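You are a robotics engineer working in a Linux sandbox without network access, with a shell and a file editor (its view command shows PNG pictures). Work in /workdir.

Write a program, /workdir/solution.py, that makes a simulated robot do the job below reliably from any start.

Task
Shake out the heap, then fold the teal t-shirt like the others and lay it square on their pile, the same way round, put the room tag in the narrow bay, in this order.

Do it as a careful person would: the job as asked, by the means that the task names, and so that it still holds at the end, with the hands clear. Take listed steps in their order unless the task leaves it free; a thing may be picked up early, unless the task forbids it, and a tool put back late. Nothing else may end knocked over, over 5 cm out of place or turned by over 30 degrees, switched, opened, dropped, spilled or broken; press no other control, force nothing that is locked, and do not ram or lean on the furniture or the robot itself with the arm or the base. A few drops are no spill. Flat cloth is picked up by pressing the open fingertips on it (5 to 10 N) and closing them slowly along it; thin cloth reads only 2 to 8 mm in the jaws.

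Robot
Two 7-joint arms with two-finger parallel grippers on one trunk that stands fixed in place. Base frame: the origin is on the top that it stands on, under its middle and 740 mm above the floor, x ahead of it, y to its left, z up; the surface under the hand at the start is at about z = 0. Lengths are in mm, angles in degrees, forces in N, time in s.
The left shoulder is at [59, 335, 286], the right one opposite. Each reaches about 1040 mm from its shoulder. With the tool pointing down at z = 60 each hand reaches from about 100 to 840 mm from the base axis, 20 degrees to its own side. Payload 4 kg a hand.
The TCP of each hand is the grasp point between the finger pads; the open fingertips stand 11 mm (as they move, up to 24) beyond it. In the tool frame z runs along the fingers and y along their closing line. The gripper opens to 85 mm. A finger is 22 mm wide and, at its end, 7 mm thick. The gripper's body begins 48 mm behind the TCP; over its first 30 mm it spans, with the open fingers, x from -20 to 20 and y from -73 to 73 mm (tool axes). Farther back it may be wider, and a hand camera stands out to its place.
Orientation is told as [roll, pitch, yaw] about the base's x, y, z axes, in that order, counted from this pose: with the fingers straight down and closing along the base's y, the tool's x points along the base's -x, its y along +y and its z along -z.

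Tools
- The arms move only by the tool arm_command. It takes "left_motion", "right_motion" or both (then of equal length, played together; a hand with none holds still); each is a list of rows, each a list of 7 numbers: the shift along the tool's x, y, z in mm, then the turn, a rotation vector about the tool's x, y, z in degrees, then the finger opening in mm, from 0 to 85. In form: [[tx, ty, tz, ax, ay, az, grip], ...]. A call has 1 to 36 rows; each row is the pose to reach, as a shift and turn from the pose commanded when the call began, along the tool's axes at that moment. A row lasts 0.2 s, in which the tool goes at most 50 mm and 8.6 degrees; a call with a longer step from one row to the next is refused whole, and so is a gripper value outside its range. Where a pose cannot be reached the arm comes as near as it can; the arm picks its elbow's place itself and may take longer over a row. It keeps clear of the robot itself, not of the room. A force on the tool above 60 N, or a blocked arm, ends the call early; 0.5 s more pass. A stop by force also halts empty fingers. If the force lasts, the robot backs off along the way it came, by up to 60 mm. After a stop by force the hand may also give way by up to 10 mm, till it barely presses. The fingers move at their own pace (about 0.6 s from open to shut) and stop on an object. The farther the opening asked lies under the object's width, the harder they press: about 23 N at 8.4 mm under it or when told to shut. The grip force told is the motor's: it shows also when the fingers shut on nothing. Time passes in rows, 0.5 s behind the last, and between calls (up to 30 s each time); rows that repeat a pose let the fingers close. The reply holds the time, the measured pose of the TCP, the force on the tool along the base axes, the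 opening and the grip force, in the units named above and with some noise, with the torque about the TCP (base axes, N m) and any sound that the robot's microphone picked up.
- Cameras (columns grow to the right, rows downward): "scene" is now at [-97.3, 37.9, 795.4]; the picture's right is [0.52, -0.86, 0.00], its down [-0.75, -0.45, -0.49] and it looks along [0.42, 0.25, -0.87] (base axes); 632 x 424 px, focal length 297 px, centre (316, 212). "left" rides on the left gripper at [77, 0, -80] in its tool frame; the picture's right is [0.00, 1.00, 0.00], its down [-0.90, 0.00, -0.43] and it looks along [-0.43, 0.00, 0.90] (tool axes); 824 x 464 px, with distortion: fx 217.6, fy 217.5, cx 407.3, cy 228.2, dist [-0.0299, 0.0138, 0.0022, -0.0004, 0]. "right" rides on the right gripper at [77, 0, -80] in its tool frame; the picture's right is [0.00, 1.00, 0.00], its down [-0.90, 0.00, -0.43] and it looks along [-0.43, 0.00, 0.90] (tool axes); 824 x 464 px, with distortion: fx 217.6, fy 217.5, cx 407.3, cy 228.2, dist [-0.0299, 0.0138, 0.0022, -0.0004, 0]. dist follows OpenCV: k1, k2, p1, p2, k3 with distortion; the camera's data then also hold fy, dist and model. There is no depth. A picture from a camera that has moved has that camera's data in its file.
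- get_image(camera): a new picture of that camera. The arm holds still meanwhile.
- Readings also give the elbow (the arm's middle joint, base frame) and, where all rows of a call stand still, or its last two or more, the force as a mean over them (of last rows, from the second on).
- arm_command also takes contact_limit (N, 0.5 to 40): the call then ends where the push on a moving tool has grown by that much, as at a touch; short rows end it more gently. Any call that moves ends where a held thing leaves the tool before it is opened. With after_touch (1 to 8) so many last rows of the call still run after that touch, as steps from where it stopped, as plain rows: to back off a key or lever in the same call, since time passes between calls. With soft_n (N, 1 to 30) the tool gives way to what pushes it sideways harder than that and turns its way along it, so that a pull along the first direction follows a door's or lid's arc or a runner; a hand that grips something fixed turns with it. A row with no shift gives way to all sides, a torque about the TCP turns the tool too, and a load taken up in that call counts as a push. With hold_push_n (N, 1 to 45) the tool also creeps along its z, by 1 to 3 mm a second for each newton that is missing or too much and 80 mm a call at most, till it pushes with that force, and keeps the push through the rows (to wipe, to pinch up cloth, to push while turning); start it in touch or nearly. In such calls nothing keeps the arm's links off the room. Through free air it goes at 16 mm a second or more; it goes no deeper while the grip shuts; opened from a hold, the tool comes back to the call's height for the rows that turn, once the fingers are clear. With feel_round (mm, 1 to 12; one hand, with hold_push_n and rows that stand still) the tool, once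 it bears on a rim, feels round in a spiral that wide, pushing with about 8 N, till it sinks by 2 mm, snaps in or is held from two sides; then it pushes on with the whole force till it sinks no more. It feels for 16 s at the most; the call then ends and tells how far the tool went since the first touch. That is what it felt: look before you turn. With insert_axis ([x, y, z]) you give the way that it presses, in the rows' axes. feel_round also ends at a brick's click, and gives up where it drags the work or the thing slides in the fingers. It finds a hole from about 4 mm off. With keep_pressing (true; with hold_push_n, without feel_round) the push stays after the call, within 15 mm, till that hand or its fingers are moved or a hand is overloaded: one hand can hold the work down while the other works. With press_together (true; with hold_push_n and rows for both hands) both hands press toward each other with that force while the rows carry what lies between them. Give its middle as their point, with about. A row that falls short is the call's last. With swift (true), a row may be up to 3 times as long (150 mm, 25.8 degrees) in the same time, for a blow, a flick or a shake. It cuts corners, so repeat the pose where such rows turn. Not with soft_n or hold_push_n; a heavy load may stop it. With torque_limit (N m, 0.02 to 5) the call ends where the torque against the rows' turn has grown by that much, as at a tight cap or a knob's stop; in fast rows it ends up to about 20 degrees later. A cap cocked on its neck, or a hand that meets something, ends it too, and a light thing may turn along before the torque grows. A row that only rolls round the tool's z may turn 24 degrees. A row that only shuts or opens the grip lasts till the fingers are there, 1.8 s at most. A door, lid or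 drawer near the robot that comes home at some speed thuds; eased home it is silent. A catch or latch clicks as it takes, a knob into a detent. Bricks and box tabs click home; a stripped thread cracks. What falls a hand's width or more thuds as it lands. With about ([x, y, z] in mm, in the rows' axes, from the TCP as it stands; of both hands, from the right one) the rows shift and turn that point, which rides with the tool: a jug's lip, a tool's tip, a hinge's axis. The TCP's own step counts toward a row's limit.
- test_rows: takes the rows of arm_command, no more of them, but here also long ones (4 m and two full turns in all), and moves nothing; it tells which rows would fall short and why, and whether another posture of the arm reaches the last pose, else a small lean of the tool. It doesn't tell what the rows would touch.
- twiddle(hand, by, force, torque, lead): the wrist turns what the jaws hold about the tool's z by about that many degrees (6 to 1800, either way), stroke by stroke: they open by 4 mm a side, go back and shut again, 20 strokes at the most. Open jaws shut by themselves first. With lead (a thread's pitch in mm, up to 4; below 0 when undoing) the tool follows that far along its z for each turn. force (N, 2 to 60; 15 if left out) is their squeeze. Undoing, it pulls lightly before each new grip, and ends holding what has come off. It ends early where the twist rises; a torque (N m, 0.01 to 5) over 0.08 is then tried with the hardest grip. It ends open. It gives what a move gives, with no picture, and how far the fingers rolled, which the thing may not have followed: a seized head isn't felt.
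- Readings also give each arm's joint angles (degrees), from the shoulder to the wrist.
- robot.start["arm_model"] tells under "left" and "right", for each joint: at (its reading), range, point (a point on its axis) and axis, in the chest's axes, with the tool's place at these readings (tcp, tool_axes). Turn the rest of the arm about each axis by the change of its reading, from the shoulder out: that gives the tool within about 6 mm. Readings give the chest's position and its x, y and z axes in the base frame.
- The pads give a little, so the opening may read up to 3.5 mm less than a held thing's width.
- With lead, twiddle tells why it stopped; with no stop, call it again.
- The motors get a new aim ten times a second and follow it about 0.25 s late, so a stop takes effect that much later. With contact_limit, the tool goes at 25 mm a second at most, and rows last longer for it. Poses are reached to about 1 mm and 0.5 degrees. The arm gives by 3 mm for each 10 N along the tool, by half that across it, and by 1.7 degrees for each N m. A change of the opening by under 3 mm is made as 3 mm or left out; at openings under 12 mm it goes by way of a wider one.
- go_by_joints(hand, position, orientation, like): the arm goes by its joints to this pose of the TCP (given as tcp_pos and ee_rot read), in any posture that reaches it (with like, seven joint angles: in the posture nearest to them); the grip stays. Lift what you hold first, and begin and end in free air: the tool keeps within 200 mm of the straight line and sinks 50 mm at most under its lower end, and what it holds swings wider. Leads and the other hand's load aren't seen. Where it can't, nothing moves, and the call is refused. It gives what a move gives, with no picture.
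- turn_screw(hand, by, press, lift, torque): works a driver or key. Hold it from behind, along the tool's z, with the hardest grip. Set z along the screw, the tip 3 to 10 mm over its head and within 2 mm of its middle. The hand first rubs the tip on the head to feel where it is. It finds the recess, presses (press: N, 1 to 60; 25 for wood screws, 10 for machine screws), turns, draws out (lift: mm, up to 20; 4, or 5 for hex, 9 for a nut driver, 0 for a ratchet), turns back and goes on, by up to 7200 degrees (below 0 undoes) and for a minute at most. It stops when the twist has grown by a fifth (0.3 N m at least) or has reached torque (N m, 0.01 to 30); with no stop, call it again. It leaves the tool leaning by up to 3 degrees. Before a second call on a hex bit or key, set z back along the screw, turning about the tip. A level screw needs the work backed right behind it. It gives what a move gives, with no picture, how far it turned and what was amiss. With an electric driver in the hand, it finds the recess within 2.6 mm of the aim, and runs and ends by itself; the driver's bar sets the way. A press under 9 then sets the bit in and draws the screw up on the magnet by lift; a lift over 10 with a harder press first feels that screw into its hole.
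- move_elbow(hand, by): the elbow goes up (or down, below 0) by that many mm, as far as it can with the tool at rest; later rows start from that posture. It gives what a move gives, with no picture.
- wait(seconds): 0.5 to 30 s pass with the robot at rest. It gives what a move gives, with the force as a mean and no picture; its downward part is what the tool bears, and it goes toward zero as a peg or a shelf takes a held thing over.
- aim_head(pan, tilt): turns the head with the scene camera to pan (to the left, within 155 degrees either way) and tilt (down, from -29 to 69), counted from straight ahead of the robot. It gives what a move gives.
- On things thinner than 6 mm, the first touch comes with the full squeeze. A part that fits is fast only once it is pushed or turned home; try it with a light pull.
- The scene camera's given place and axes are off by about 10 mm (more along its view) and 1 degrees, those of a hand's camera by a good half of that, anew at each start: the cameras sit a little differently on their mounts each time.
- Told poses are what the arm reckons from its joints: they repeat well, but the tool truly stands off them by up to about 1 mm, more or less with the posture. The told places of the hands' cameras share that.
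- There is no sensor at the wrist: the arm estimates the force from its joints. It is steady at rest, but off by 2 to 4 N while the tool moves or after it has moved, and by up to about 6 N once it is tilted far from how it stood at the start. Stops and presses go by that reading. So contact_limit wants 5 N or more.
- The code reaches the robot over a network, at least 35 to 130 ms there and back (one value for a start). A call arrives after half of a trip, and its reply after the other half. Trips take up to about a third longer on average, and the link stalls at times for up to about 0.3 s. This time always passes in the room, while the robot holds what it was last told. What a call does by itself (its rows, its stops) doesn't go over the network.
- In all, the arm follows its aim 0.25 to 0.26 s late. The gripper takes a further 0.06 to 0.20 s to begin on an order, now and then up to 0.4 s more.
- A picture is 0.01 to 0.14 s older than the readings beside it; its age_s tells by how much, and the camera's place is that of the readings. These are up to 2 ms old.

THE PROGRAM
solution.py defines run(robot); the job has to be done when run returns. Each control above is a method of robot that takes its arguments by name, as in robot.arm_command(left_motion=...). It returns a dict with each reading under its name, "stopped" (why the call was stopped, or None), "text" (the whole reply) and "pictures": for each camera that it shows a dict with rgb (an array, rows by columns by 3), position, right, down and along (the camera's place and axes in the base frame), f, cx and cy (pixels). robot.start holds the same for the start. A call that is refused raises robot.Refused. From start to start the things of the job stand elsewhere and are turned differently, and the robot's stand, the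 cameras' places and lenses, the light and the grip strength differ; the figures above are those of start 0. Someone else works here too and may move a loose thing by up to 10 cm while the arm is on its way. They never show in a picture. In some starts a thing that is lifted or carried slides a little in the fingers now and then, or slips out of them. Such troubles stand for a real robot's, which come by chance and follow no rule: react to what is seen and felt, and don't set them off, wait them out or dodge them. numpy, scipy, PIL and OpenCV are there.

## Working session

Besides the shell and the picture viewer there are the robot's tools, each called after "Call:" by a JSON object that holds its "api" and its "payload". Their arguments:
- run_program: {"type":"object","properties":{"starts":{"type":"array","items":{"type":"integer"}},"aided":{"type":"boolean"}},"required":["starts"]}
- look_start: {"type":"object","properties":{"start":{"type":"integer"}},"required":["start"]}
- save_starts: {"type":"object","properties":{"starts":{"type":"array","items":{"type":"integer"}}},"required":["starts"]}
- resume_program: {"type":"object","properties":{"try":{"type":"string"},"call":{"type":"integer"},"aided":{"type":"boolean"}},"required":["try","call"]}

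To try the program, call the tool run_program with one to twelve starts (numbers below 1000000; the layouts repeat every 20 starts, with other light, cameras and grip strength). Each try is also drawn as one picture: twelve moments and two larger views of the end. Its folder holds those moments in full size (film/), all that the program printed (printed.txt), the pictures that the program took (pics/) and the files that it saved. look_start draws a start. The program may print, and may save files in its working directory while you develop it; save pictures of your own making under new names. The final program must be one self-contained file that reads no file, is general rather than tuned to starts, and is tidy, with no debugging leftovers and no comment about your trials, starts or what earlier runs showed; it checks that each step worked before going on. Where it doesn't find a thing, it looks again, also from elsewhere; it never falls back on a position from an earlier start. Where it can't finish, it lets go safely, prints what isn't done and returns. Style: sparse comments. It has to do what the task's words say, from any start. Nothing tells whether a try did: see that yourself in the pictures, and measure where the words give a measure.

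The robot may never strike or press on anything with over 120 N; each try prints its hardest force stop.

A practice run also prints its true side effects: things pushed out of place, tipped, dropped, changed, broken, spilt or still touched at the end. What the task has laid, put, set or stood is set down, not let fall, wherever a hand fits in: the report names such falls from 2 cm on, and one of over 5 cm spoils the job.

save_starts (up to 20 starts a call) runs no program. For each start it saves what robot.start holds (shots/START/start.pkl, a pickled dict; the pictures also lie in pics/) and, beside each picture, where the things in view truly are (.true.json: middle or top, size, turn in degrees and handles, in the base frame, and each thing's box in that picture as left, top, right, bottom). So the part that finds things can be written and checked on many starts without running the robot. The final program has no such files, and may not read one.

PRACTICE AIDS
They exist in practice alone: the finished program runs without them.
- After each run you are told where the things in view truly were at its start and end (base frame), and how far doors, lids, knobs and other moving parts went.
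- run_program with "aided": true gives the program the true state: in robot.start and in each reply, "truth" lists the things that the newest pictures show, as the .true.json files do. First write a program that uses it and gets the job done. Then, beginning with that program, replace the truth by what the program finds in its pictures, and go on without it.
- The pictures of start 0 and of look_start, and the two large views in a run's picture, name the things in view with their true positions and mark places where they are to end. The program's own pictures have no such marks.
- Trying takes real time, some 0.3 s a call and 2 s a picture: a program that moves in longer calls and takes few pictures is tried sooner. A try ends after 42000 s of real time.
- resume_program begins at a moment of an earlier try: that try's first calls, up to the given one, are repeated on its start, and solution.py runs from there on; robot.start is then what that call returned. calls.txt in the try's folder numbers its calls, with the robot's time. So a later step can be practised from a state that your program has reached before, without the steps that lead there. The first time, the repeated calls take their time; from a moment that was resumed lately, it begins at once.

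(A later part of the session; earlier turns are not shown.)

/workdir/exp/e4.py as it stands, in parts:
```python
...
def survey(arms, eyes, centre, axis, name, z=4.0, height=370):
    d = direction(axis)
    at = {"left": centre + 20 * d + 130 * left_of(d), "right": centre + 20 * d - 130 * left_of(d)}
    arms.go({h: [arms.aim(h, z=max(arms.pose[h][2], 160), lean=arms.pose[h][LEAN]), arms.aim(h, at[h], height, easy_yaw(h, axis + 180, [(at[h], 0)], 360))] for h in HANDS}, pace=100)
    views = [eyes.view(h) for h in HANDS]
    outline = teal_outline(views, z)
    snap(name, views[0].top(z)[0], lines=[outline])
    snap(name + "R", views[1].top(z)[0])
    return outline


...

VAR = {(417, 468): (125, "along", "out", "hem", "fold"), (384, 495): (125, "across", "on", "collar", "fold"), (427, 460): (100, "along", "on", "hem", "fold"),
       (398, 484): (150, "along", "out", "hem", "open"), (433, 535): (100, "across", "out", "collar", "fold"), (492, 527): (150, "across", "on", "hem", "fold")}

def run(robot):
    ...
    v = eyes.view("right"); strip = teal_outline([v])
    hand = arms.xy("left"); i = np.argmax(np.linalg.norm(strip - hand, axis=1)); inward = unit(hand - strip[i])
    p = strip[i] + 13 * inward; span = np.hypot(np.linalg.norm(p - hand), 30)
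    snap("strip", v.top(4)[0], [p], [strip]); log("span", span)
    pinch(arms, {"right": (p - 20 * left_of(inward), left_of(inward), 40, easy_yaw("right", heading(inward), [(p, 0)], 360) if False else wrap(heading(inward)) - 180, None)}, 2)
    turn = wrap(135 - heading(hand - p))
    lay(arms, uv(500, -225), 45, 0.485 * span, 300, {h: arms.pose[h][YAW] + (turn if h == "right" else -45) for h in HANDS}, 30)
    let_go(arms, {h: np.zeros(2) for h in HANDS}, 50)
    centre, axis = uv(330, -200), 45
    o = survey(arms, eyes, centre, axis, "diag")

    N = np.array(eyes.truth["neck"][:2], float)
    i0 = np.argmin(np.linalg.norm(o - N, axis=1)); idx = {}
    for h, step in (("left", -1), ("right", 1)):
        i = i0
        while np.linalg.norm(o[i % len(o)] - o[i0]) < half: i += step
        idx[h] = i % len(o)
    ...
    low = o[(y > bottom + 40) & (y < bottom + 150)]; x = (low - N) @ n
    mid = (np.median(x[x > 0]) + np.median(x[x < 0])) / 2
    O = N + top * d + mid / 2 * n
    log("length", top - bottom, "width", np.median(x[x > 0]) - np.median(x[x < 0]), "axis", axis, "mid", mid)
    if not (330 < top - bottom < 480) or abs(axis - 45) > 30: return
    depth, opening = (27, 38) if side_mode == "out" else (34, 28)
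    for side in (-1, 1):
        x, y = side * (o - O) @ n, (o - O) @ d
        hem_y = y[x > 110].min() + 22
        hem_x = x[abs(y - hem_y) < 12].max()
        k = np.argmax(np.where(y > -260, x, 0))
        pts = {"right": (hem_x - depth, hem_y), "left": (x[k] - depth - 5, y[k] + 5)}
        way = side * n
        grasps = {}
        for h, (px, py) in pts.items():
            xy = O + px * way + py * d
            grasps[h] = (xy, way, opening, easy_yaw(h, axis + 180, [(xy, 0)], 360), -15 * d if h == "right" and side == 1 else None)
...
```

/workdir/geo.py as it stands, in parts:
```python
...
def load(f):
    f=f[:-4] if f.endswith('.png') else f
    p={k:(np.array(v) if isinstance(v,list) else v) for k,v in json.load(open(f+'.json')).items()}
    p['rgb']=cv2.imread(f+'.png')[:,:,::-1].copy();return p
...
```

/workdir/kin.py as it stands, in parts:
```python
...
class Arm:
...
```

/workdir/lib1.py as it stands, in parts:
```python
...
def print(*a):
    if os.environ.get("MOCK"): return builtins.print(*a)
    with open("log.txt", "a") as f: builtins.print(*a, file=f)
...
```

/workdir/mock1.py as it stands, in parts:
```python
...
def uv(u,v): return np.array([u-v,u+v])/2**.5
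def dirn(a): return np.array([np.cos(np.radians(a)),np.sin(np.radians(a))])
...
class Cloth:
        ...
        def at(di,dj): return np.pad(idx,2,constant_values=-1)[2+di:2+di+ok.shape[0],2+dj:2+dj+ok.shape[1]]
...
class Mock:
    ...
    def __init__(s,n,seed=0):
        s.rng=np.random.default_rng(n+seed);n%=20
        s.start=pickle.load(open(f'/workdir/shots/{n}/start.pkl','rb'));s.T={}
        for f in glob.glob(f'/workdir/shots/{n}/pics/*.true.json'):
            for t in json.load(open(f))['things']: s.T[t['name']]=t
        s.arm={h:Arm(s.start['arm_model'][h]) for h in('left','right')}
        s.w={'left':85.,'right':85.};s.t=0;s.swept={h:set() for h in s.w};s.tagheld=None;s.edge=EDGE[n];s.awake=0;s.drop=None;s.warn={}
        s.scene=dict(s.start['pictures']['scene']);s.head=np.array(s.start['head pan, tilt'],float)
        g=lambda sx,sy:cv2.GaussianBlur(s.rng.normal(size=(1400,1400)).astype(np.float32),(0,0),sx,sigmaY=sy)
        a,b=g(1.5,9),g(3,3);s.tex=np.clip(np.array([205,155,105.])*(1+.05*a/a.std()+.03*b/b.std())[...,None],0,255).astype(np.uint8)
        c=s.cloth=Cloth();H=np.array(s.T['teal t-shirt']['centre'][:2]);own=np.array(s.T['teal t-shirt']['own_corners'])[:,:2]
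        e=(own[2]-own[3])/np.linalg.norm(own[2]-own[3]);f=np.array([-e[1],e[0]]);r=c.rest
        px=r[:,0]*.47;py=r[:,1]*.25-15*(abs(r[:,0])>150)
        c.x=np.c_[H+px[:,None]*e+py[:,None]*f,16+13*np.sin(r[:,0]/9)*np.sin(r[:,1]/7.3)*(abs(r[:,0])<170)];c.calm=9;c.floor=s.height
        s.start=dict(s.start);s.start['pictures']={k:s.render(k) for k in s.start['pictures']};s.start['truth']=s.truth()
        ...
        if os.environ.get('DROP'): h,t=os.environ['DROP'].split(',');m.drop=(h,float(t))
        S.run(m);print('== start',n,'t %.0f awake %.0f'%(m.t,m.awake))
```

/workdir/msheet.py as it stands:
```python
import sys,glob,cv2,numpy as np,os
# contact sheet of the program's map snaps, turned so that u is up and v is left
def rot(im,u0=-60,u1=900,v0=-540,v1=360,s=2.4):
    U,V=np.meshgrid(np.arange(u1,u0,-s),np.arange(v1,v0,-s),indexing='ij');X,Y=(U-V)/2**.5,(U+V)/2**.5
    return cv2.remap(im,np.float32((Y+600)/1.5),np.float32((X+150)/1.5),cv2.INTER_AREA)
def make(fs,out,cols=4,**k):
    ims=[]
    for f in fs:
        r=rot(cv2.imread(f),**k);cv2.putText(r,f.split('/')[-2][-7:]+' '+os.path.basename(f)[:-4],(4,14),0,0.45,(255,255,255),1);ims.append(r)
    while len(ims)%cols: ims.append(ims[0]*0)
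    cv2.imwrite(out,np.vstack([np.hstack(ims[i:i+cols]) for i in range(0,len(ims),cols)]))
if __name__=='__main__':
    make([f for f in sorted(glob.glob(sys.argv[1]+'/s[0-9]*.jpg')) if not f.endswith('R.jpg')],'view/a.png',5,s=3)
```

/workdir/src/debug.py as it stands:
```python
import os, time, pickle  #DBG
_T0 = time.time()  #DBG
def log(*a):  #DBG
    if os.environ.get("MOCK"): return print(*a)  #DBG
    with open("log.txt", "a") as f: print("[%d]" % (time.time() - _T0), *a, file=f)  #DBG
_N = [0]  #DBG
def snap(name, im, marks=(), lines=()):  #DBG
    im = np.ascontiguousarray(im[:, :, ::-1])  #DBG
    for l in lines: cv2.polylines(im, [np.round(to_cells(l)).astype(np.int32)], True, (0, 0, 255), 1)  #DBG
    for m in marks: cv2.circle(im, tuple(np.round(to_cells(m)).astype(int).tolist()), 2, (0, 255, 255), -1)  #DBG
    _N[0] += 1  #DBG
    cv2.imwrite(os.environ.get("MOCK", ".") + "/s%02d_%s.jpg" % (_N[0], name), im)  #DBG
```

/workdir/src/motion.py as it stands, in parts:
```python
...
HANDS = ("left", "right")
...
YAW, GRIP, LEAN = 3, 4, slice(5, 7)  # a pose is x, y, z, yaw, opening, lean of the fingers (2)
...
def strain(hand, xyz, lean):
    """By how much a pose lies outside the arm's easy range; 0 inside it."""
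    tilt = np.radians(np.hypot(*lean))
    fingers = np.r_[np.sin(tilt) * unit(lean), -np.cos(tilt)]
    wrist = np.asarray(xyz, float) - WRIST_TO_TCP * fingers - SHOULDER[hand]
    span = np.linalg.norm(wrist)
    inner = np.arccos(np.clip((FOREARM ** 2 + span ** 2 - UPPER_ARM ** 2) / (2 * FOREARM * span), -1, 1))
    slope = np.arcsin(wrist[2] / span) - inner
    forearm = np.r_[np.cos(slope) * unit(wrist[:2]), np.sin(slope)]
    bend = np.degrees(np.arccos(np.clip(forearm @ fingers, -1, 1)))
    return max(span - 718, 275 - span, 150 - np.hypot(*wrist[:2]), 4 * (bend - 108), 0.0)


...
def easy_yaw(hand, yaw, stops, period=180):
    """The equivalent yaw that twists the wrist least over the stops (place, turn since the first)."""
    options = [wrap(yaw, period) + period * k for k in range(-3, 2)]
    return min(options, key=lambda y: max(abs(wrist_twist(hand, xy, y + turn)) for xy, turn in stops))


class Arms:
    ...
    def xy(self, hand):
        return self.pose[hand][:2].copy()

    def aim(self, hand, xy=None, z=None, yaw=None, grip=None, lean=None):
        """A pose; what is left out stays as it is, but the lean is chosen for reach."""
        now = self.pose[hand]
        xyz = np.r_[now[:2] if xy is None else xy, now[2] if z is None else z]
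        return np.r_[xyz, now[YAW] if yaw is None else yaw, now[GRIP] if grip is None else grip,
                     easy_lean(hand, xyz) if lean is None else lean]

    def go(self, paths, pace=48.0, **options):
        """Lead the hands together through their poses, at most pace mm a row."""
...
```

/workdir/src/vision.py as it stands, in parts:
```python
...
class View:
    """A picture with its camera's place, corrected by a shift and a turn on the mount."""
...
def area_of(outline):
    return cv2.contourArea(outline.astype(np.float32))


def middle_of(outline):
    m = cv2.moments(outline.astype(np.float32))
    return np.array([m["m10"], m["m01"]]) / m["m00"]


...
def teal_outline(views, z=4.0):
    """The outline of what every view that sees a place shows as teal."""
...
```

View /workdir/view/a.png

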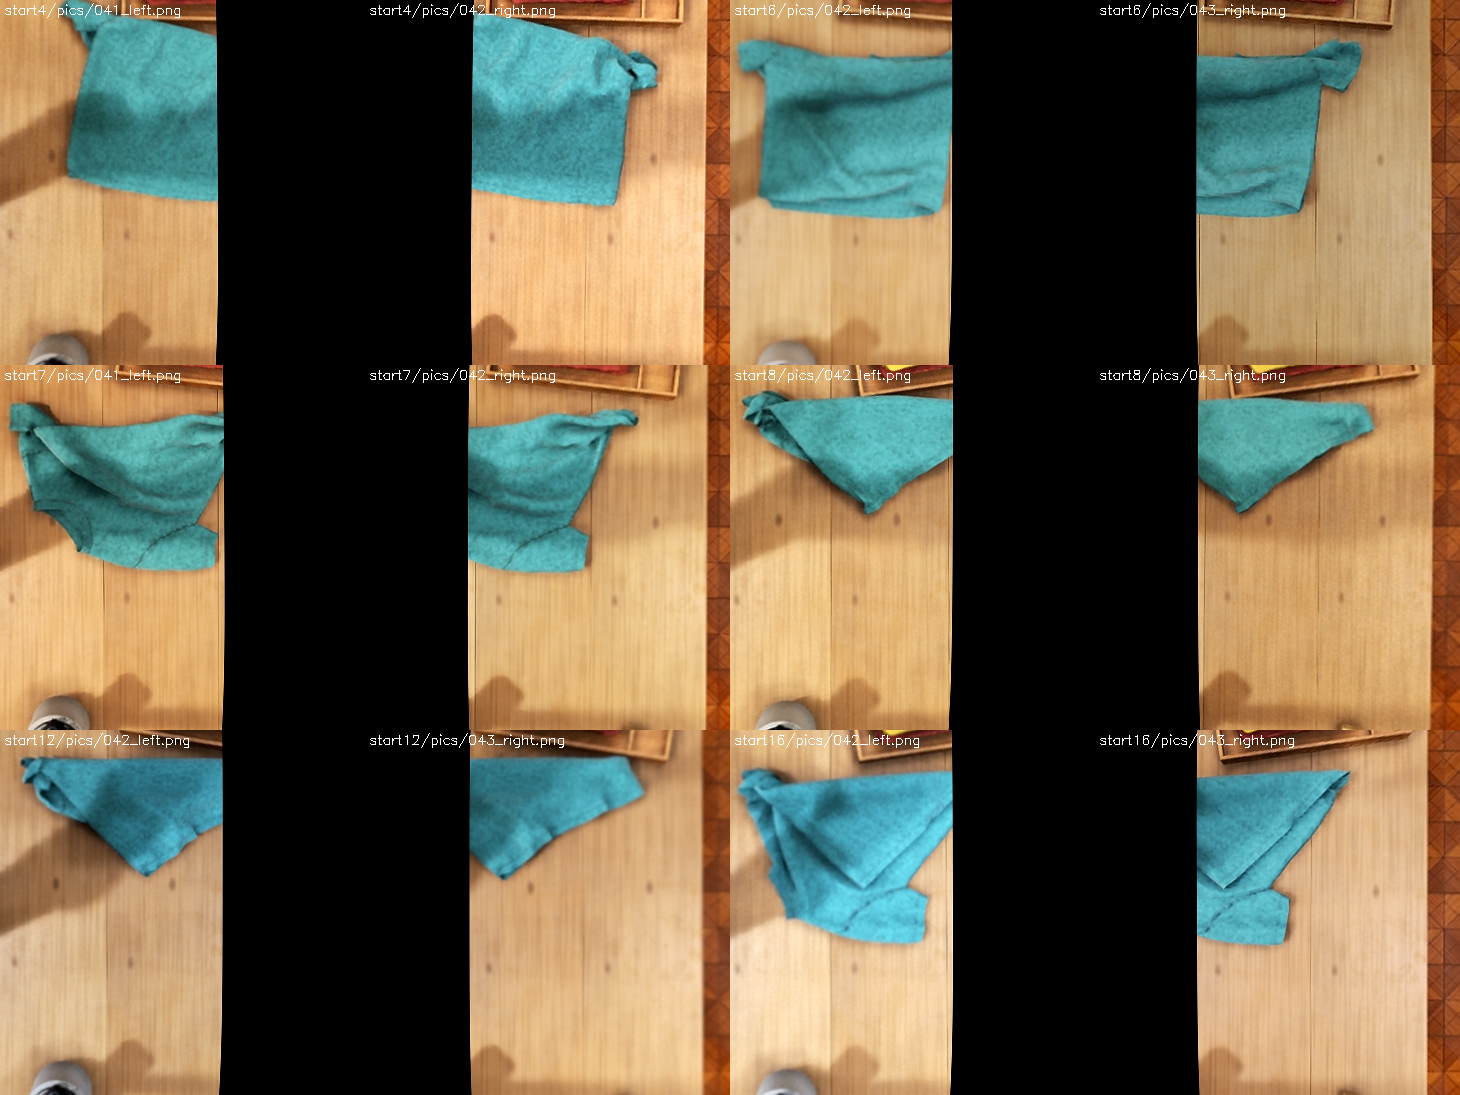

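```bash
cd /workdir; python3 - <<'EOF'
s=open('mock1.py').read()
s=s.replace("""        s.arm={h:Arm(s.start['arm_model'][h]) for h in('left','right')}
""","""        b=s.T['narrow bay'];e=dirn(b['yaw']);f=np.array([-e[1],e[0]]);c=np.array(b['top'][:2])
        for k,p,sz,z in(('washing tray',c+127*f-2.5*e,[226,320,18],[0,18]),('folded yellow t-shirt',c+153*f,[189,229,21],[27,48]),('folded red t-shirt',c+158*f,[189,229,21],[4,28])):
            s.T.setdefault(k,dict(name=k,centre=[*p,np.mean(z)],size=sz,yaw=b['yaw'],foot_top_z=z))
        s.arm={h:Arm(s.start['arm_model'][h]) for h in('left','right')}
""")
s=s.replace("""        S.run(m);""","""        if os.environ.get('FLAT'):
            sv=S.survey
            def survey(arms,eyes,centre,axis,name,*a,**k):
                if name=='flat': r=m.cloth.rest;m.cloth.x=np.c_[uv(315,-205)+r[:,1:]*dirn(47)+r[:,:1]*dirn(137),np.ones(len(r))]
                return sv(arms,eyes,centre,axis,name,*a,**k)
            S.survey=survey
        S.run(m);""")
open('mock1.py','w').write(s)
EOF
export FLAT=1; (python3 mock1.py 3 11 18 > /tmp/a.txt 2>&1 &  python3 mock1.py 4 8 12 > /tmp/b.txt 2>&1; wait); cat /tmp/a.txt /tmp/b.txt | grep -v '^TRUTH\|^MOVE\|^CALIB\|^strip\|^side' | cut -c1-200; python3 - <<'EOF'
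import sys;sys.path.insert(0,'/workdir')
import msheet,glob
fs=[f for n in (3,11,18,4,8,12) for f in sorted(glob.glob(f'/tmp/mock{n}/s[0-9]*.jpg')) if not f.endswith('R.jpg') and any(k in f for k in('shoulders','flat','side1','half','final'))]
msheet.make(fs,'/workdir/view/a.png',10,s=6)
EOF
```

```text
VARIANT 125 along out hem fold
span 383.76601027694284
length 416.70448425535767 width 310.9215475851213 axis 46.97493401088198 mid 0.3606081983433711
package x -95.16905300282995 95.50815585305536 y -223.48387775435936 0.0335729893377443
final -109.08586890897409 117.81363980685173 -72.94410576412386 82.02164735153403
== start 3 t 112 awake 57
VARIANT 125 across on collar fold
span 336.0746626429098
length 416.72695515481564 width 311.0598473849535 axis 46.97493401088198 mid 0.3743655670997015
package x -110.45063755465529 94.74432917549086 y -454.72552558030736 -229.17565180881363
final -108.36381245912375 107.32637635589923 -76.6965301556113 95.22190115355406
== start 11 t 115 awake 59
VARIANT 100 along on hem fold
span 375.345710975586
  !! {'HANDS': (-6, [286.0, 140.0, 345.0], [343.0, 12.0, 345.0])}
length 416.7655067864331 width 310.9521441868771 axis 46.97493401088198 mid 0.45791674225105794
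package x -109.99893723940085 93.99289144756757 y -230.1273989428243 -0.0074375979506179565
final -106.87657159855576 95.48290883937052 -78.6962647405707 114.13719603550824
== start 18 t 112 awake 57
VARIANT 150 along out hem open
span 373.2374498460093
length 416.7677705531922 width 310.9085309255704 axis 46.97493401088198 mid 0.402713085843601
package x -94.04405215933767 94.98300806465645 y -225.69781660276936 0.3105103154790016
final -91.65364263834064 122.28588626823725 -89.2003994366294 82.82566021338896
== start 4 t 113 awake 58
VARIANT 100 across out collar fold
span 364.2833666738186
  !! {'HANDS': (-21, [423.0, 301.0, 118.0], [526.0, 137.0, 118.0])}
  !! {'HANDS': (-21, [423.0, 301.0, 28.0], [526.0, 137.0, 28.0])}
  !! {'HANDS': (-21, [408.0, 291.0, 23.0], [510.0, 128.0, 23.0])}
  !! {'HANDS': (-22, [272.0, 125.0, 407.0], [402.0, -16.0, 407.0])}
  !! {'HANDS': (-21, [155.0, 1.0, 390.0], [291.0, -135.0, 390.0])}
  !! {'HANDS': (-21, [434.0, 280.0, 29.0], [570.0, 144.0, 29.0])}
  !! {'HANDS': (-21, [447.0, 293.0, 160.0], [582.0, 156.0, 160.0])}
length 416.76301476191765 width 310.9439910786846 axis 46.97493401088198 mid 0.40386956227914084
package x -94.69350358595233 96.39624744065925 y -463.5043624441474 -239.12428421314462
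final -107.15526512072108 131.85925959225378 -100.88006262417898 105.34640813506499
== start 8 t 114 awake 58
VARIANT 150 across on hem fold
span 373.2657788842796
  !!SHORT right 0 6 [621. 118. 160.] 4 1 21 [ 40.  73.  29.   7. -28. 101.  98.]
length 416.75401568210276 width 311.0650629283716 axis 46.97493401088198 mid 0.3392548859184643
package x -109.5603619516639 93.33692630600665 y -227.90797661751634 0.05967681274489412
final -112.83370617392754 104.33067821606886 -67.41880958078504 89.50777086621727
== start 12 t 114 awake 58
```

View /workdir/view/a.png

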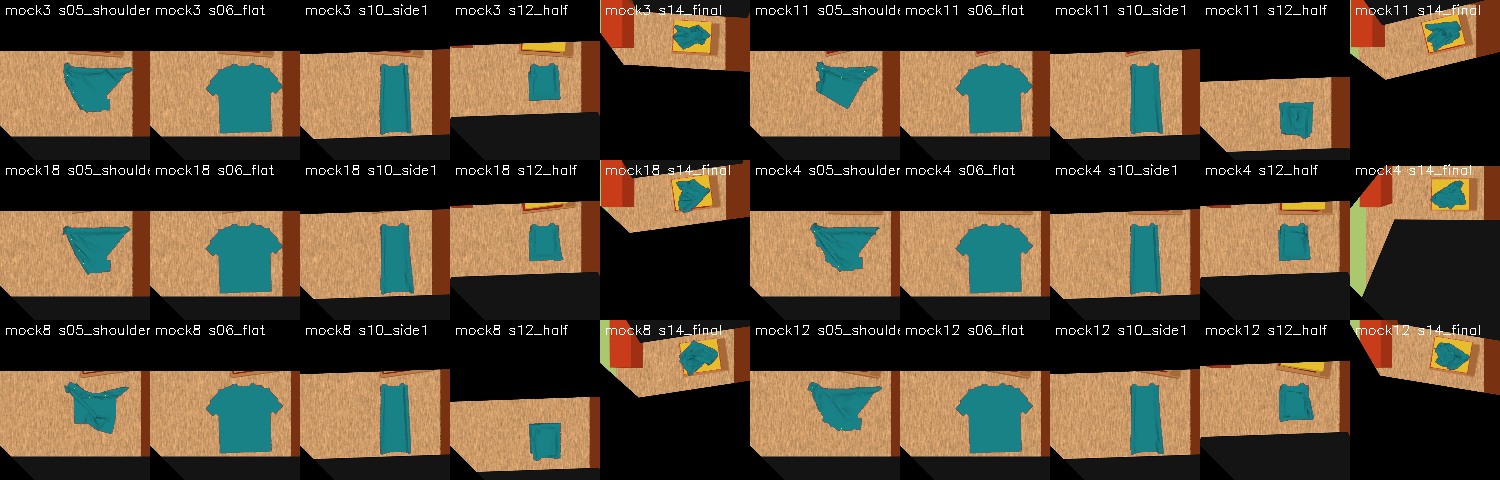

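```bash
cd /workdir; python3 - <<'EOF'
s=open('exp/e4.py').read()
s=s.replace('(433, 535): (100, "across"','(433, 535): (125, "across"').replace('(427, 460): (100, "along"','(427, 460): (110, "along"')
s=s.replace('centre, axis = uv(330, -200), 45','centre, axis = uv(305, -200), 45')
s=s.replace("""    arms.go({h: [arms.aim(h, z=max(arms.pose[h][2], 160), lean=arms.pose[h][LEAN]), arms.aim(h, at[h], height, easy_yaw(h, axis + 180, [(at[h], 0)], 360))] for h in HANDS}, pace=100)
""","""    goal = {h: arms.aim(h, at[h], height, easy_yaw(h, axis + 180, [(at[h], 0)], 360)) for h in HANDS}
    rise = {h: arms.aim(h, z=max(arms.pose[h][2], 160), lean=arms.pose[h][LEAN] if strain(h, np.r_[arms.xy(h), 180], arms.pose[h][LEAN]) == 0 else None) for h in HANDS}
    if not arms.go({h: [rise[h], goal[h]] for h in HANDS}, pace=100):
        arms.go({h: [goal[h]] for h in HANDS})
""")
s=s.replace("hem_y = y[x > 110].min() + 22","hem_y = y[x > min(110, x.max() - 30)].min() + 22")
open('exp/e4.py','w').write(s)
s=open('src/motion.py').read().replace('span - 718','span - 712');open('src/motion.py','w').write(s)
EOF
cat src/motion.py src/debug.py src/vision.py exp/e4.py > solution.py
export FLAT=1; (python3 mock1.py 18 > /tmp/a.txt 2>&1 &  python3 mock1.py 8 12 > /tmp/b.txt 2>&1; wait); cat /tmp/a.txt /tmp/b.txt | grep -v '^TRUTH\|^MOVE\|^CALIB\|^strip\|^side' | cut -c1-200
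python3 - <<'EOF'
# the real start pictures through the heap finder
import pickle,numpy as np,os
os.environ['MOCK']='/tmp'
import solution as S
for n in (3,11,18,4,8,12):
    st=pickle.load(open(f'shots/{n}/start.pkl','rb'));print(n,list(st['pictures']),[None if (o:=S.teal_outline([S.View(c,p)])) is None else (S.middle_of(o).round().tolist(),round(S.area_of(o))) for c,p in st['pictures'].items()])
EOF
```

```text
VARIANT 110 along on hem fold
span 375.345710975586
length 417.19454974784253 width 310.99462054133727 axis 46.97493401088198 mid 0.5657233085711937
package x -110.05631294534122 93.57009418314409 y -225.77408419781034 -0.010639650962896824
final -113.55048839353923 94.07976537214726 -92.66087613773351 74.75359707949984
== start 18 t 112 awake 57
VARIANT 125 across out collar fold
span 364.2833666738186
length 416.53171692771866 width 310.97807587039256 axis 46.97493401088198 mid 0.575519553055102
package x -94.82081100008324 96.37546061281145 y -459.51175272980254 -235.04155997083043
final -121.21092266684393 109.4614579656863 -83.87333626111649 58.1768978833519
== start 8 t 114 awake 58
VARIANT 150 across on hem fold
span 373.2657788842796
length 416.27360850668964 width 311.0132158856537 axis 46.97493401088198 mid 0.5176928472950095
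package x -109.42571400183212 93.59417590390227 y -239.02004879265814 0.40539313544673833
final -107.66479347305194 105.08574809998144 -53.47984949669733 96.73757214589699
== start 12 t 114 awake 58
3 ['scene', 'right', 'left'] [([539.0, 658.0], 35508), ([495.0, 651.0], 20372), ([524.0, 644.0], 34516)]
11 ['scene', 'right', 'left'] [([527.0, 676.0], 35418), ([516.0, 745.0], 44626), ([508.0, 690.0], 32598)]
18 ['scene', 'right', 'left'] [([569.0, 634.0], 14917), ([534.0, 711.0], 47167), ([529.0, 669.0], 30167)]
4 ['scene', 'right', 'left'] [([552.0, 691.0], 40842), ([559.0, 679.0], 36948), ([535.0, 633.0], 25800)]
8 ['scene', 'right', 'left'] [([578.0, 649.0], 37368), ([514.0, 614.0], 12654), ([577.0, 630.0], 32510)]
12 ['scene', 'right', 'left'] [([573.0, 625.0], 31722), ([543.0, 682.0], 45167), ([540.0, 619.0], 32699)]
```

Call:
{"api": "run_program", "payload": {"starts": [3,11,18,4,8,12], "aided": true}}

```text
start 3: the program crashed; ended at 33 s after 20 calls; force stops 0; side effects: washing tee is still touched; picture: runs/006_start3/film.png
truly, at the start (base frame, mm): teal t-shirt middle [510.0, 636.0, 32.0], its own corners (two of the hem, then the upper outer ends) [[448.0, 587.0, 1.0], [503.0, 635.0, 1.0], [607.0, 582.0, 1.0], [422.0, 668.0, 1.0]], the middle of its top edge [592.0, 665.0, 5.0], 21% lying open; room tag middle [167.0, -228.0, 9.0], turned 25.0 degrees; narrow bay top [720.0, 234.0, 6.0], turned 41.0 degrees; folded yellow t-shirt middle [621.0, 351.0, 37.0], turned 42.0 degrees; folded red t-shirt middle [617.0, 357.0, 16.0], turned 41.0 degrees; washing tray middle [636.0, 329.0, 9.0], turned 41.0 degrees; red tape gun middle [338.0, 756.0, 29.0], turned 45.0 degrees
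truly, at the end (base frame, mm): teal t-shirt middle [328.0, 225.0, 14.0], its own corners (two of the hem, then the upper outer ends) [[445.0, 13.0, 2.0], [377.0, 187.0, 2.0], [339.0, 423.0, 30.0], [289.0, 82.0, 1.0]], the middle of its top edge [261.0, 227.0, 18.0], 38% lying open; room tag middle [167.0, -228.0, 9.0], turned 25.0 degrees; narrow bay top [720.0, 234.0, 6.0], turned 41.0 degrees; folded red t-shirt middle [617.0, 357.0, 16.0], turned 41.0 degrees; folded yellow t-shirt middle [621.0, 351.0, 37.0], turned 42.0 degrees; washing tray middle [636.0, 329.0, 9.0], turned 41.0 degrees; red tape gun middle [338.0, 756.0, 29.0], turned 45.0 degrees
Traceback (most recent call last):
  File "solution.py", line 453, in run
    pinch(arms, {"right": (p - 20 * left_of(inward), left_of(inward), 40, easy_yaw("right", heading(inward), [(p, 0)], 360) if False else wrap(heading(inward)) - 180, None)}, 2)
    ~~~~~^^^^^^^^^^^^^^^^^^^^^^^^^^^^^^^^^^^^^^^^^^^^^^^^^^^^^^^^^^^^^^^^^^^^^^^^^^^^^^^^^^^^^^^^^^^^^^^^^^^^^^^^^^^^^^^^^^^^^^^^^^^^^^^^^^^^^^^^^^^^^^^^^^^^^^^^^^^^^^^^^^^^^^^^
  File "solution.py", line 366, in pinch
    arms.play(rows, hold_push_n=7)
    ~~~~~~~~~^^^^^^^^^^^^^^^^^^^^^
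  File "solution.py", line 140, in play
    reply = self.robot.arm_command(**call, **options)
Refused: row 1 steps farther than a row can; nothing moved

start 11: the program crashed; ended at 34 s after 20 calls; force stops 0; side effects: washing tee is still touched; picture: runs/006_start11/film.png
truly, at the start (base frame, mm): teal t-shirt middle [509.0, 675.0, 32.0], its own corners (two of the hem, then the upper outer ends) [[458.0, 614.0, 1.0], [502.0, 673.0, 1.0], [615.0, 644.0, 1.0], [415.0, 688.0, 1.0]], the middle of its top edge [583.0, 721.0, 5.0], 21% lying open; room tag middle [185.0, -243.0, 9.0], turned 27.0 degrees; narrow bay top [768.0, 278.0, 6.0], turned 58.0 degrees; folded yellow t-shirt middle [639.0, 360.0, 37.0], turned 59.0 degrees; red tape gun middle [338.0, 756.0, 29.0], turned 45.0 degrees; folded red t-shirt middle [627.0, 359.0, 16.0], turned 58.0 degrees
truly, at the end (base frame, mm): teal t-shirt middle [316.0, 212.0, 16.0], its own corners (two of the hem, then the upper outer ends) [[439.0, 59.0, 2.0], [325.0, 194.0, 2.0], [331.0, 421.0, 29.0], [308.0, 35.0, 2.0]], the middle of its top edge [227.0, 233.0, 2.0], 39% lying open; room tag middle [185.0, -243.0, 9.0], turned 27.0 degrees; narrow bay top [768.0, 278.0, 6.0], turned 58.0 degrees; folded red t-shirt middle [627.0, 359.0, 16.0], turned 58.0 degrees; folded yellow t-shirt middle [639.0, 360.0, 37.0], turned 59.0 degrees; washing tray middle [660.0, 344.0, 9.0], turned 58.0 degrees; red tape gun middle [338.0, 756.0, 29.0], turned 45.0 degrees
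Traceback (most recent call last):
  File "solution.py", line 453, in run
    pinch(arms, {"right": (p - 20 * left_of(inward), left_of(inward), 40, easy_yaw("right", heading(inward), [(p, 0)], 360) if False else wrap(heading(inward)) - 180, None)}, 2)
    ~~~~~^^^^^^^^^^^^^^^^^^^^^^^^^^^^^^^^^^^^^^^^^^^^^^^^^^^^^^^^^^^^^^^^^^^^^^^^^^^^^^^^^^^^^^^^^^^^^^^^^^^^^^^^^^^^^^^^^^^^^^^^^^^^^^^^^^^^^^^^^^^^^^^^^^^^^^^^^^^^^^^^^^^^^^^^
  File "solution.py", line 366, in pinch
    arms.play(rows, hold_push_n=7)
    ~~~~~~~~~^^^^^^^^^^^^^^^^^^^^^
  File "solution.py", line 140, in play
    reply = self.robot.arm_command(**call, **options)
Refused: row 1 steps farther than a row can; nothing moved

start 18: the program crashed; ended at 33 s after 20 calls; force stops 0; side effects: washing tee is still touched; picture: runs/006_start18/film.png
truly, at the start (base frame, mm): teal t-shirt middle [520.0, 657.0, 32.0], its own corners (two of the hem, then the upper outer ends) [[467.0, 598.0, 1.0], [513.0, 654.0, 1.0], [625.0, 621.0, 1.0], [427.0, 673.0, 1.0]], the middle of its top edge [596.0, 699.0, 5.0], 20% lying open; room tag middle [168.0, -237.0, 9.0], turned 64.0 degrees; narrow bay top [757.0, 273.0, 6.0], turned 52.0 degrees; folded yellow t-shirt middle [637.0, 369.0, 37.0], turned 53.0 degrees; folded red t-shirt middle [625.0, 370.0, 16.0], turned 51.0 degrees; washing tray middle [657.0, 351.0, 9.0], turned 52.0 degrees; red tape gun middle [338.0, 756.0, 29.0], turned 45.0 degrees
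truly, at the end (base frame, mm): teal t-shirt middle [316.0, 212.0, 16.0], its own corners (two of the hem, then the upper outer ends) [[417.0, 43.0, 8.0], [366.0, 211.0, 2.0], [335.0, 420.0, 28.0], [237.0, 45.0, 10.0]], the middle of its top edge [353.0, 211.0, 21.0], 36% lying open; room tag middle [168.0, -237.0, 9.0], turned 64.0 degrees; narrow bay top [757.0, 273.0, 6.0], turned 52.0 degrees; folded red t-shirt middle [625.0, 370.0, 16.0], turned 51.0 degrees; folded yellow t-shirt middle [637.0, 369.0, 37.0], turned 53.0 degrees; washing tray middle [657.0, 351.0, 9.0], turned 52.0 degrees; red tape gun middle [338.0, 756.0, 29.0], turned 45.0 degrees
Traceback (most recent call last):
  File "solution.py", line 453, in run
    pinch(arms, {"right": (p - 20 * left_of(inward), left_of(inward), 40, easy_yaw("right", heading(inward), [(p, 0)], 360) if False else wrap(heading(inward)) - 180, None)}, 2)
    ~~~~~^^^^^^^^^^^^^^^^^^^^^^^^^^^^^^^^^^^^^^^^^^^^^^^^^^^^^^^^^^^^^^^^^^^^^^^^^^^^^^^^^^^^^^^^^^^^^^^^^^^^^^^^^^^^^^^^^^^^^^^^^^^^^^^^^^^^^^^^^^^^^^^^^^^^^^^^^^^^^^^^^^^^^^^^
  File "solution.py", line 366, in pinch
    arms.play(rows, hold_push_n=7)
    ~~~~~~~~~^^^^^^^^^^^^^^^^^^^^^
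  File "solution.py", line 140, in play
    reply = self.robot.arm_command(**call, **options)
Refused: row 1 steps farther than a row can; nothing moved

start 4: the program crashed; ended at 32 s after 20 calls; force stops 0; side effects: washing tee is still touched; picture: runs/006_start4/film.png
truly, at the start (base frame, mm): teal t-shirt middle [545.0, 629.0, 32.0], its own corners (two of the hem, then the upper outer ends) [[492.0, 570.0, 1.0], [538.0, 627.0, 1.0], [650.0, 593.0, 1.0], [452.0, 645.0, 1.0]], the middle of its top edge [621.0, 671.0, 5.0], 21% lying open; room tag middle [224.0, -286.0, 9.0], turned 52.0 degrees; narrow bay top [766.0, 209.0, 6.0], turned 44.0 degrees; red tape gun middle [373.0, 720.0, 29.0], turned 45.0 degrees; folded yellow t-shirt middle [661.0, 321.0, 37.0], turned 45.0 degrees; folded red t-shirt middle [656.0, 325.0, 16.0], turned 43.0 degrees
truly, at the end (base frame, mm): teal t-shirt middle [320.0, 214.0, 15.0], its own corners (two of the hem, then the upper outer ends) [[431.0, -1.0, 7.0], [290.0, 216.0, 7.0], [339.0, 422.0, 29.0], [271.0, 25.0, 9.0]], the middle of its top edge [306.0, 220.0, 47.0], 39% lying open; room tag middle [224.0, -286.0, 9.0], turned 52.0 degrees; narrow bay top [766.0, 209.0, 6.0], turned 44.0 degrees; red tape gun middle [373.0, 720.0, 29.0], turned 45.0 degrees; folded red t-shirt middle [656.0, 325.0, 16.0], turned 43.0 degrees; folded yellow t-shirt middle [661.0, 321.0, 37.0], turned 45.0 degrees; washing tray middle [678.0, 300.0, 9.0], turned 44.0 degrees; date stamp middle [85.0, 792.0, 58.0], turned -45.0 degrees
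Traceback (most recent call last):
  File "solution.py", line 453, in run
    pinch(arms, {"right": (p - 20 * left_of(inward), left_of(inward), 40, easy_yaw("right", heading(inward), [(p, 0)], 360) if False else wrap(heading(inward)) - 180, None)}, 2)
    ~~~~~^^^^^^^^^^^^^^^^^^^^^^^^^^^^^^^^^^^^^^^^^^^^^^^^^^^^^^^^^^^^^^^^^^^^^^^^^^^^^^^^^^^^^^^^^^^^^^^^^^^^^^^^^^^^^^^^^^^^^^^^^^^^^^^^^^^^^^^^^^^^^^^^^^^^^^^^^^^^^^^^^^^^^^^^
  File "solution.py", line 366, in pinch
    arms.play(rows, hold_push_n=7)
    ~~~~~~~~~^^^^^^^^^^^^^^^^^^^^^
  File "solution.py", line 140, in play
    reply = self.robot.arm_command(**call, **options)
Refused: row 1 steps farther than a row can; nothing moved

start 8: the program crashed; ended at 33 s after 20 calls; force stops 0; side effects: washing tee is still touched; picture: runs/006_start8/film.png
truly, at the start (base frame, mm): teal t-shirt middle [559.0, 626.0, 32.0], its own corners (two of the hem, then the upper outer ends) [[509.0, 564.0, 1.0], [552.0, 623.0, 1.0], [665.0, 596.0, 1.0], [465.0, 637.0, 1.0]], the middle of its top edge [632.0, 673.0, 5.0], 21% lying open; room tag middle [202.0, -259.0, 9.0], turned 34.0 degrees; narrow bay top [778.0, 225.0, 6.0], turned 53.0 degrees; red tape gun middle [373.0, 720.0, 29.0], turned 45.0 degrees
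truly, at the end (base frame, mm): teal t-shirt middle [328.0, 209.0, 16.0], its own corners (two of the hem, then the upper outer ends) [[445.0, 19.0, 4.0], [356.0, 203.0, 2.0], [335.0, 419.0, 27.0], [283.0, 13.0, 12.0]], the middle of its top edge [297.0, 206.0, 29.0], 36% lying open; room tag middle [202.0, -259.0, 9.0], turned 34.0 degrees; narrow bay top [778.0, 225.0, 6.0], turned 53.0 degrees; red tape gun middle [373.0, 720.0, 29.0], turned 45.0 degrees; folded red t-shirt middle [645.0, 318.0, 16.0], turned 53.0 degrees; folded yellow t-shirt middle [657.0, 318.0, 37.0], turned 54.0 degrees; washing tray middle [677.0, 301.0, 9.0], turned 53.0 degrees; date stamp middle [85.0, 792.0, 58.0], turned -45.0 degrees
Traceback (most recent call last):
  File "solution.py", line 453, in run
    pinch(arms, {"right": (p - 20 * left_of(inward), left_of(inward), 40, easy_yaw("right", heading(inward), [(p, 0)], 360) if False else wrap(heading(inward)) - 180, None)}, 2)
    ~~~~~^^^^^^^^^^^^^^^^^^^^^^^^^^^^^^^^^^^^^^^^^^^^^^^^^^^^^^^^^^^^^^^^^^^^^^^^^^^^^^^^^^^^^^^^^^^^^^^^^^^^^^^^^^^^^^^^^^^^^^^^^^^^^^^^^^^^^^^^^^^^^^^^^^^^^^^^^^^^^^^^^^^^^^^^
  File "solution.py", line 366, in pinch
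    arms.play(rows, hold_push_n=7)
    ~~~~~~~~~^^^^^^^^^^^^^^^^^^^^^
  File "solution.py", line 140, in play
    reply = self.robot.arm_command(**call, **options)
Refused: row 1 steps farther than a row can; nothing moved

start 12: the program crashed; ended at 33 s after 20 calls; force stops 0; side effects: washing tee is still touched; picture: runs/006_start12/film.png
truly, at the start (base frame, mm): teal t-shirt middle [532.0, 620.0, 32.0], its own corners (two of the hem, then the upper outer ends) [[475.0, 565.0, 1.0], [525.0, 618.0, 1.0], [634.0, 577.0, 1.0], [440.0, 643.0, 1.0]], the middle of its top edge [610.0, 657.0, 5.0], 21% lying open; room tag middle [220.0, -271.0, 9.0], turned 58.0 degrees; narrow bay top [753.0, 194.0, 6.0], turned 35.0 degrees; red tape gun middle [373.0, 720.0, 29.0], turned 45.0 degrees; folded yellow t-shirt middle [667.0, 320.0, 37.0], turned 36.0 degrees; folded red t-shirt middle [666.0, 329.0, 16.0], turned 34.0 degrees; washing tray middle [680.0, 297.0, 9.0], turned 35.0 degrees
truly, at the end (base frame, mm): teal t-shirt middle [333.0, 218.0, 17.0], its own corners (two of the hem, then the upper outer ends) [[440.0, 15.0, 12.0], [388.0, 214.0, 2.0], [335.0, 422.0, 35.0], [295.0, 26.0, 3.0]], the middle of its top edge [287.0, 217.0, 22.0], 37% lying open; room tag middle [220.0, -271.0, 9.0], turned 58.0 degrees; narrow bay top [753.0, 194.0, 6.0], turned 35.0 degrees; red tape gun middle [373.0, 720.0, 29.0], turned 45.0 degrees; folded red t-shirt middle [666.0, 329.0, 16.0], turned 34.0 degrees; folded yellow t-shirt middle [667.0, 320.0, 37.0], turned 36.0 degrees; washing tray middle [680.0, 297.0, 9.0], turned 35.0 degrees; date stamp middle [85.0, 792.0, 58.0], turned -45.0 degrees
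Traceback (most recent call last):
  File "solution.py", line 453, in run
    pinch(arms, {"right": (p - 20 * left_of(inward), left_of(inward), 40, easy_yaw("right", heading(inward), [(p, 0)], 360) if False else wrap(heading(inward)) - 180, None)}, 2)
    ~~~~~^^^^^^^^^^^^^^^^^^^^^^^^^^^^^^^^^^^^^^^^^^^^^^^^^^^^^^^^^^^^^^^^^^^^^^^^^^^^^^^^^^^^^^^^^^^^^^^^^^^^^^^^^^^^^^^^^^^^^^^^^^^^^^^^^^^^^^^^^^^^^^^^^^^^^^^^^^^^^^^^^^^^^^^^
  File "solution.py", line 366, in pinch
    arms.play(rows, hold_push_n=7)
    ~~~~~~~~~^^^^^^^^^^^^^^^^^^^^^
  File "solution.py", line 140, in play
    reply = self.robot.arm_command(**call, **options)
Refused: row 1 steps farther than a row can; nothing moved
```

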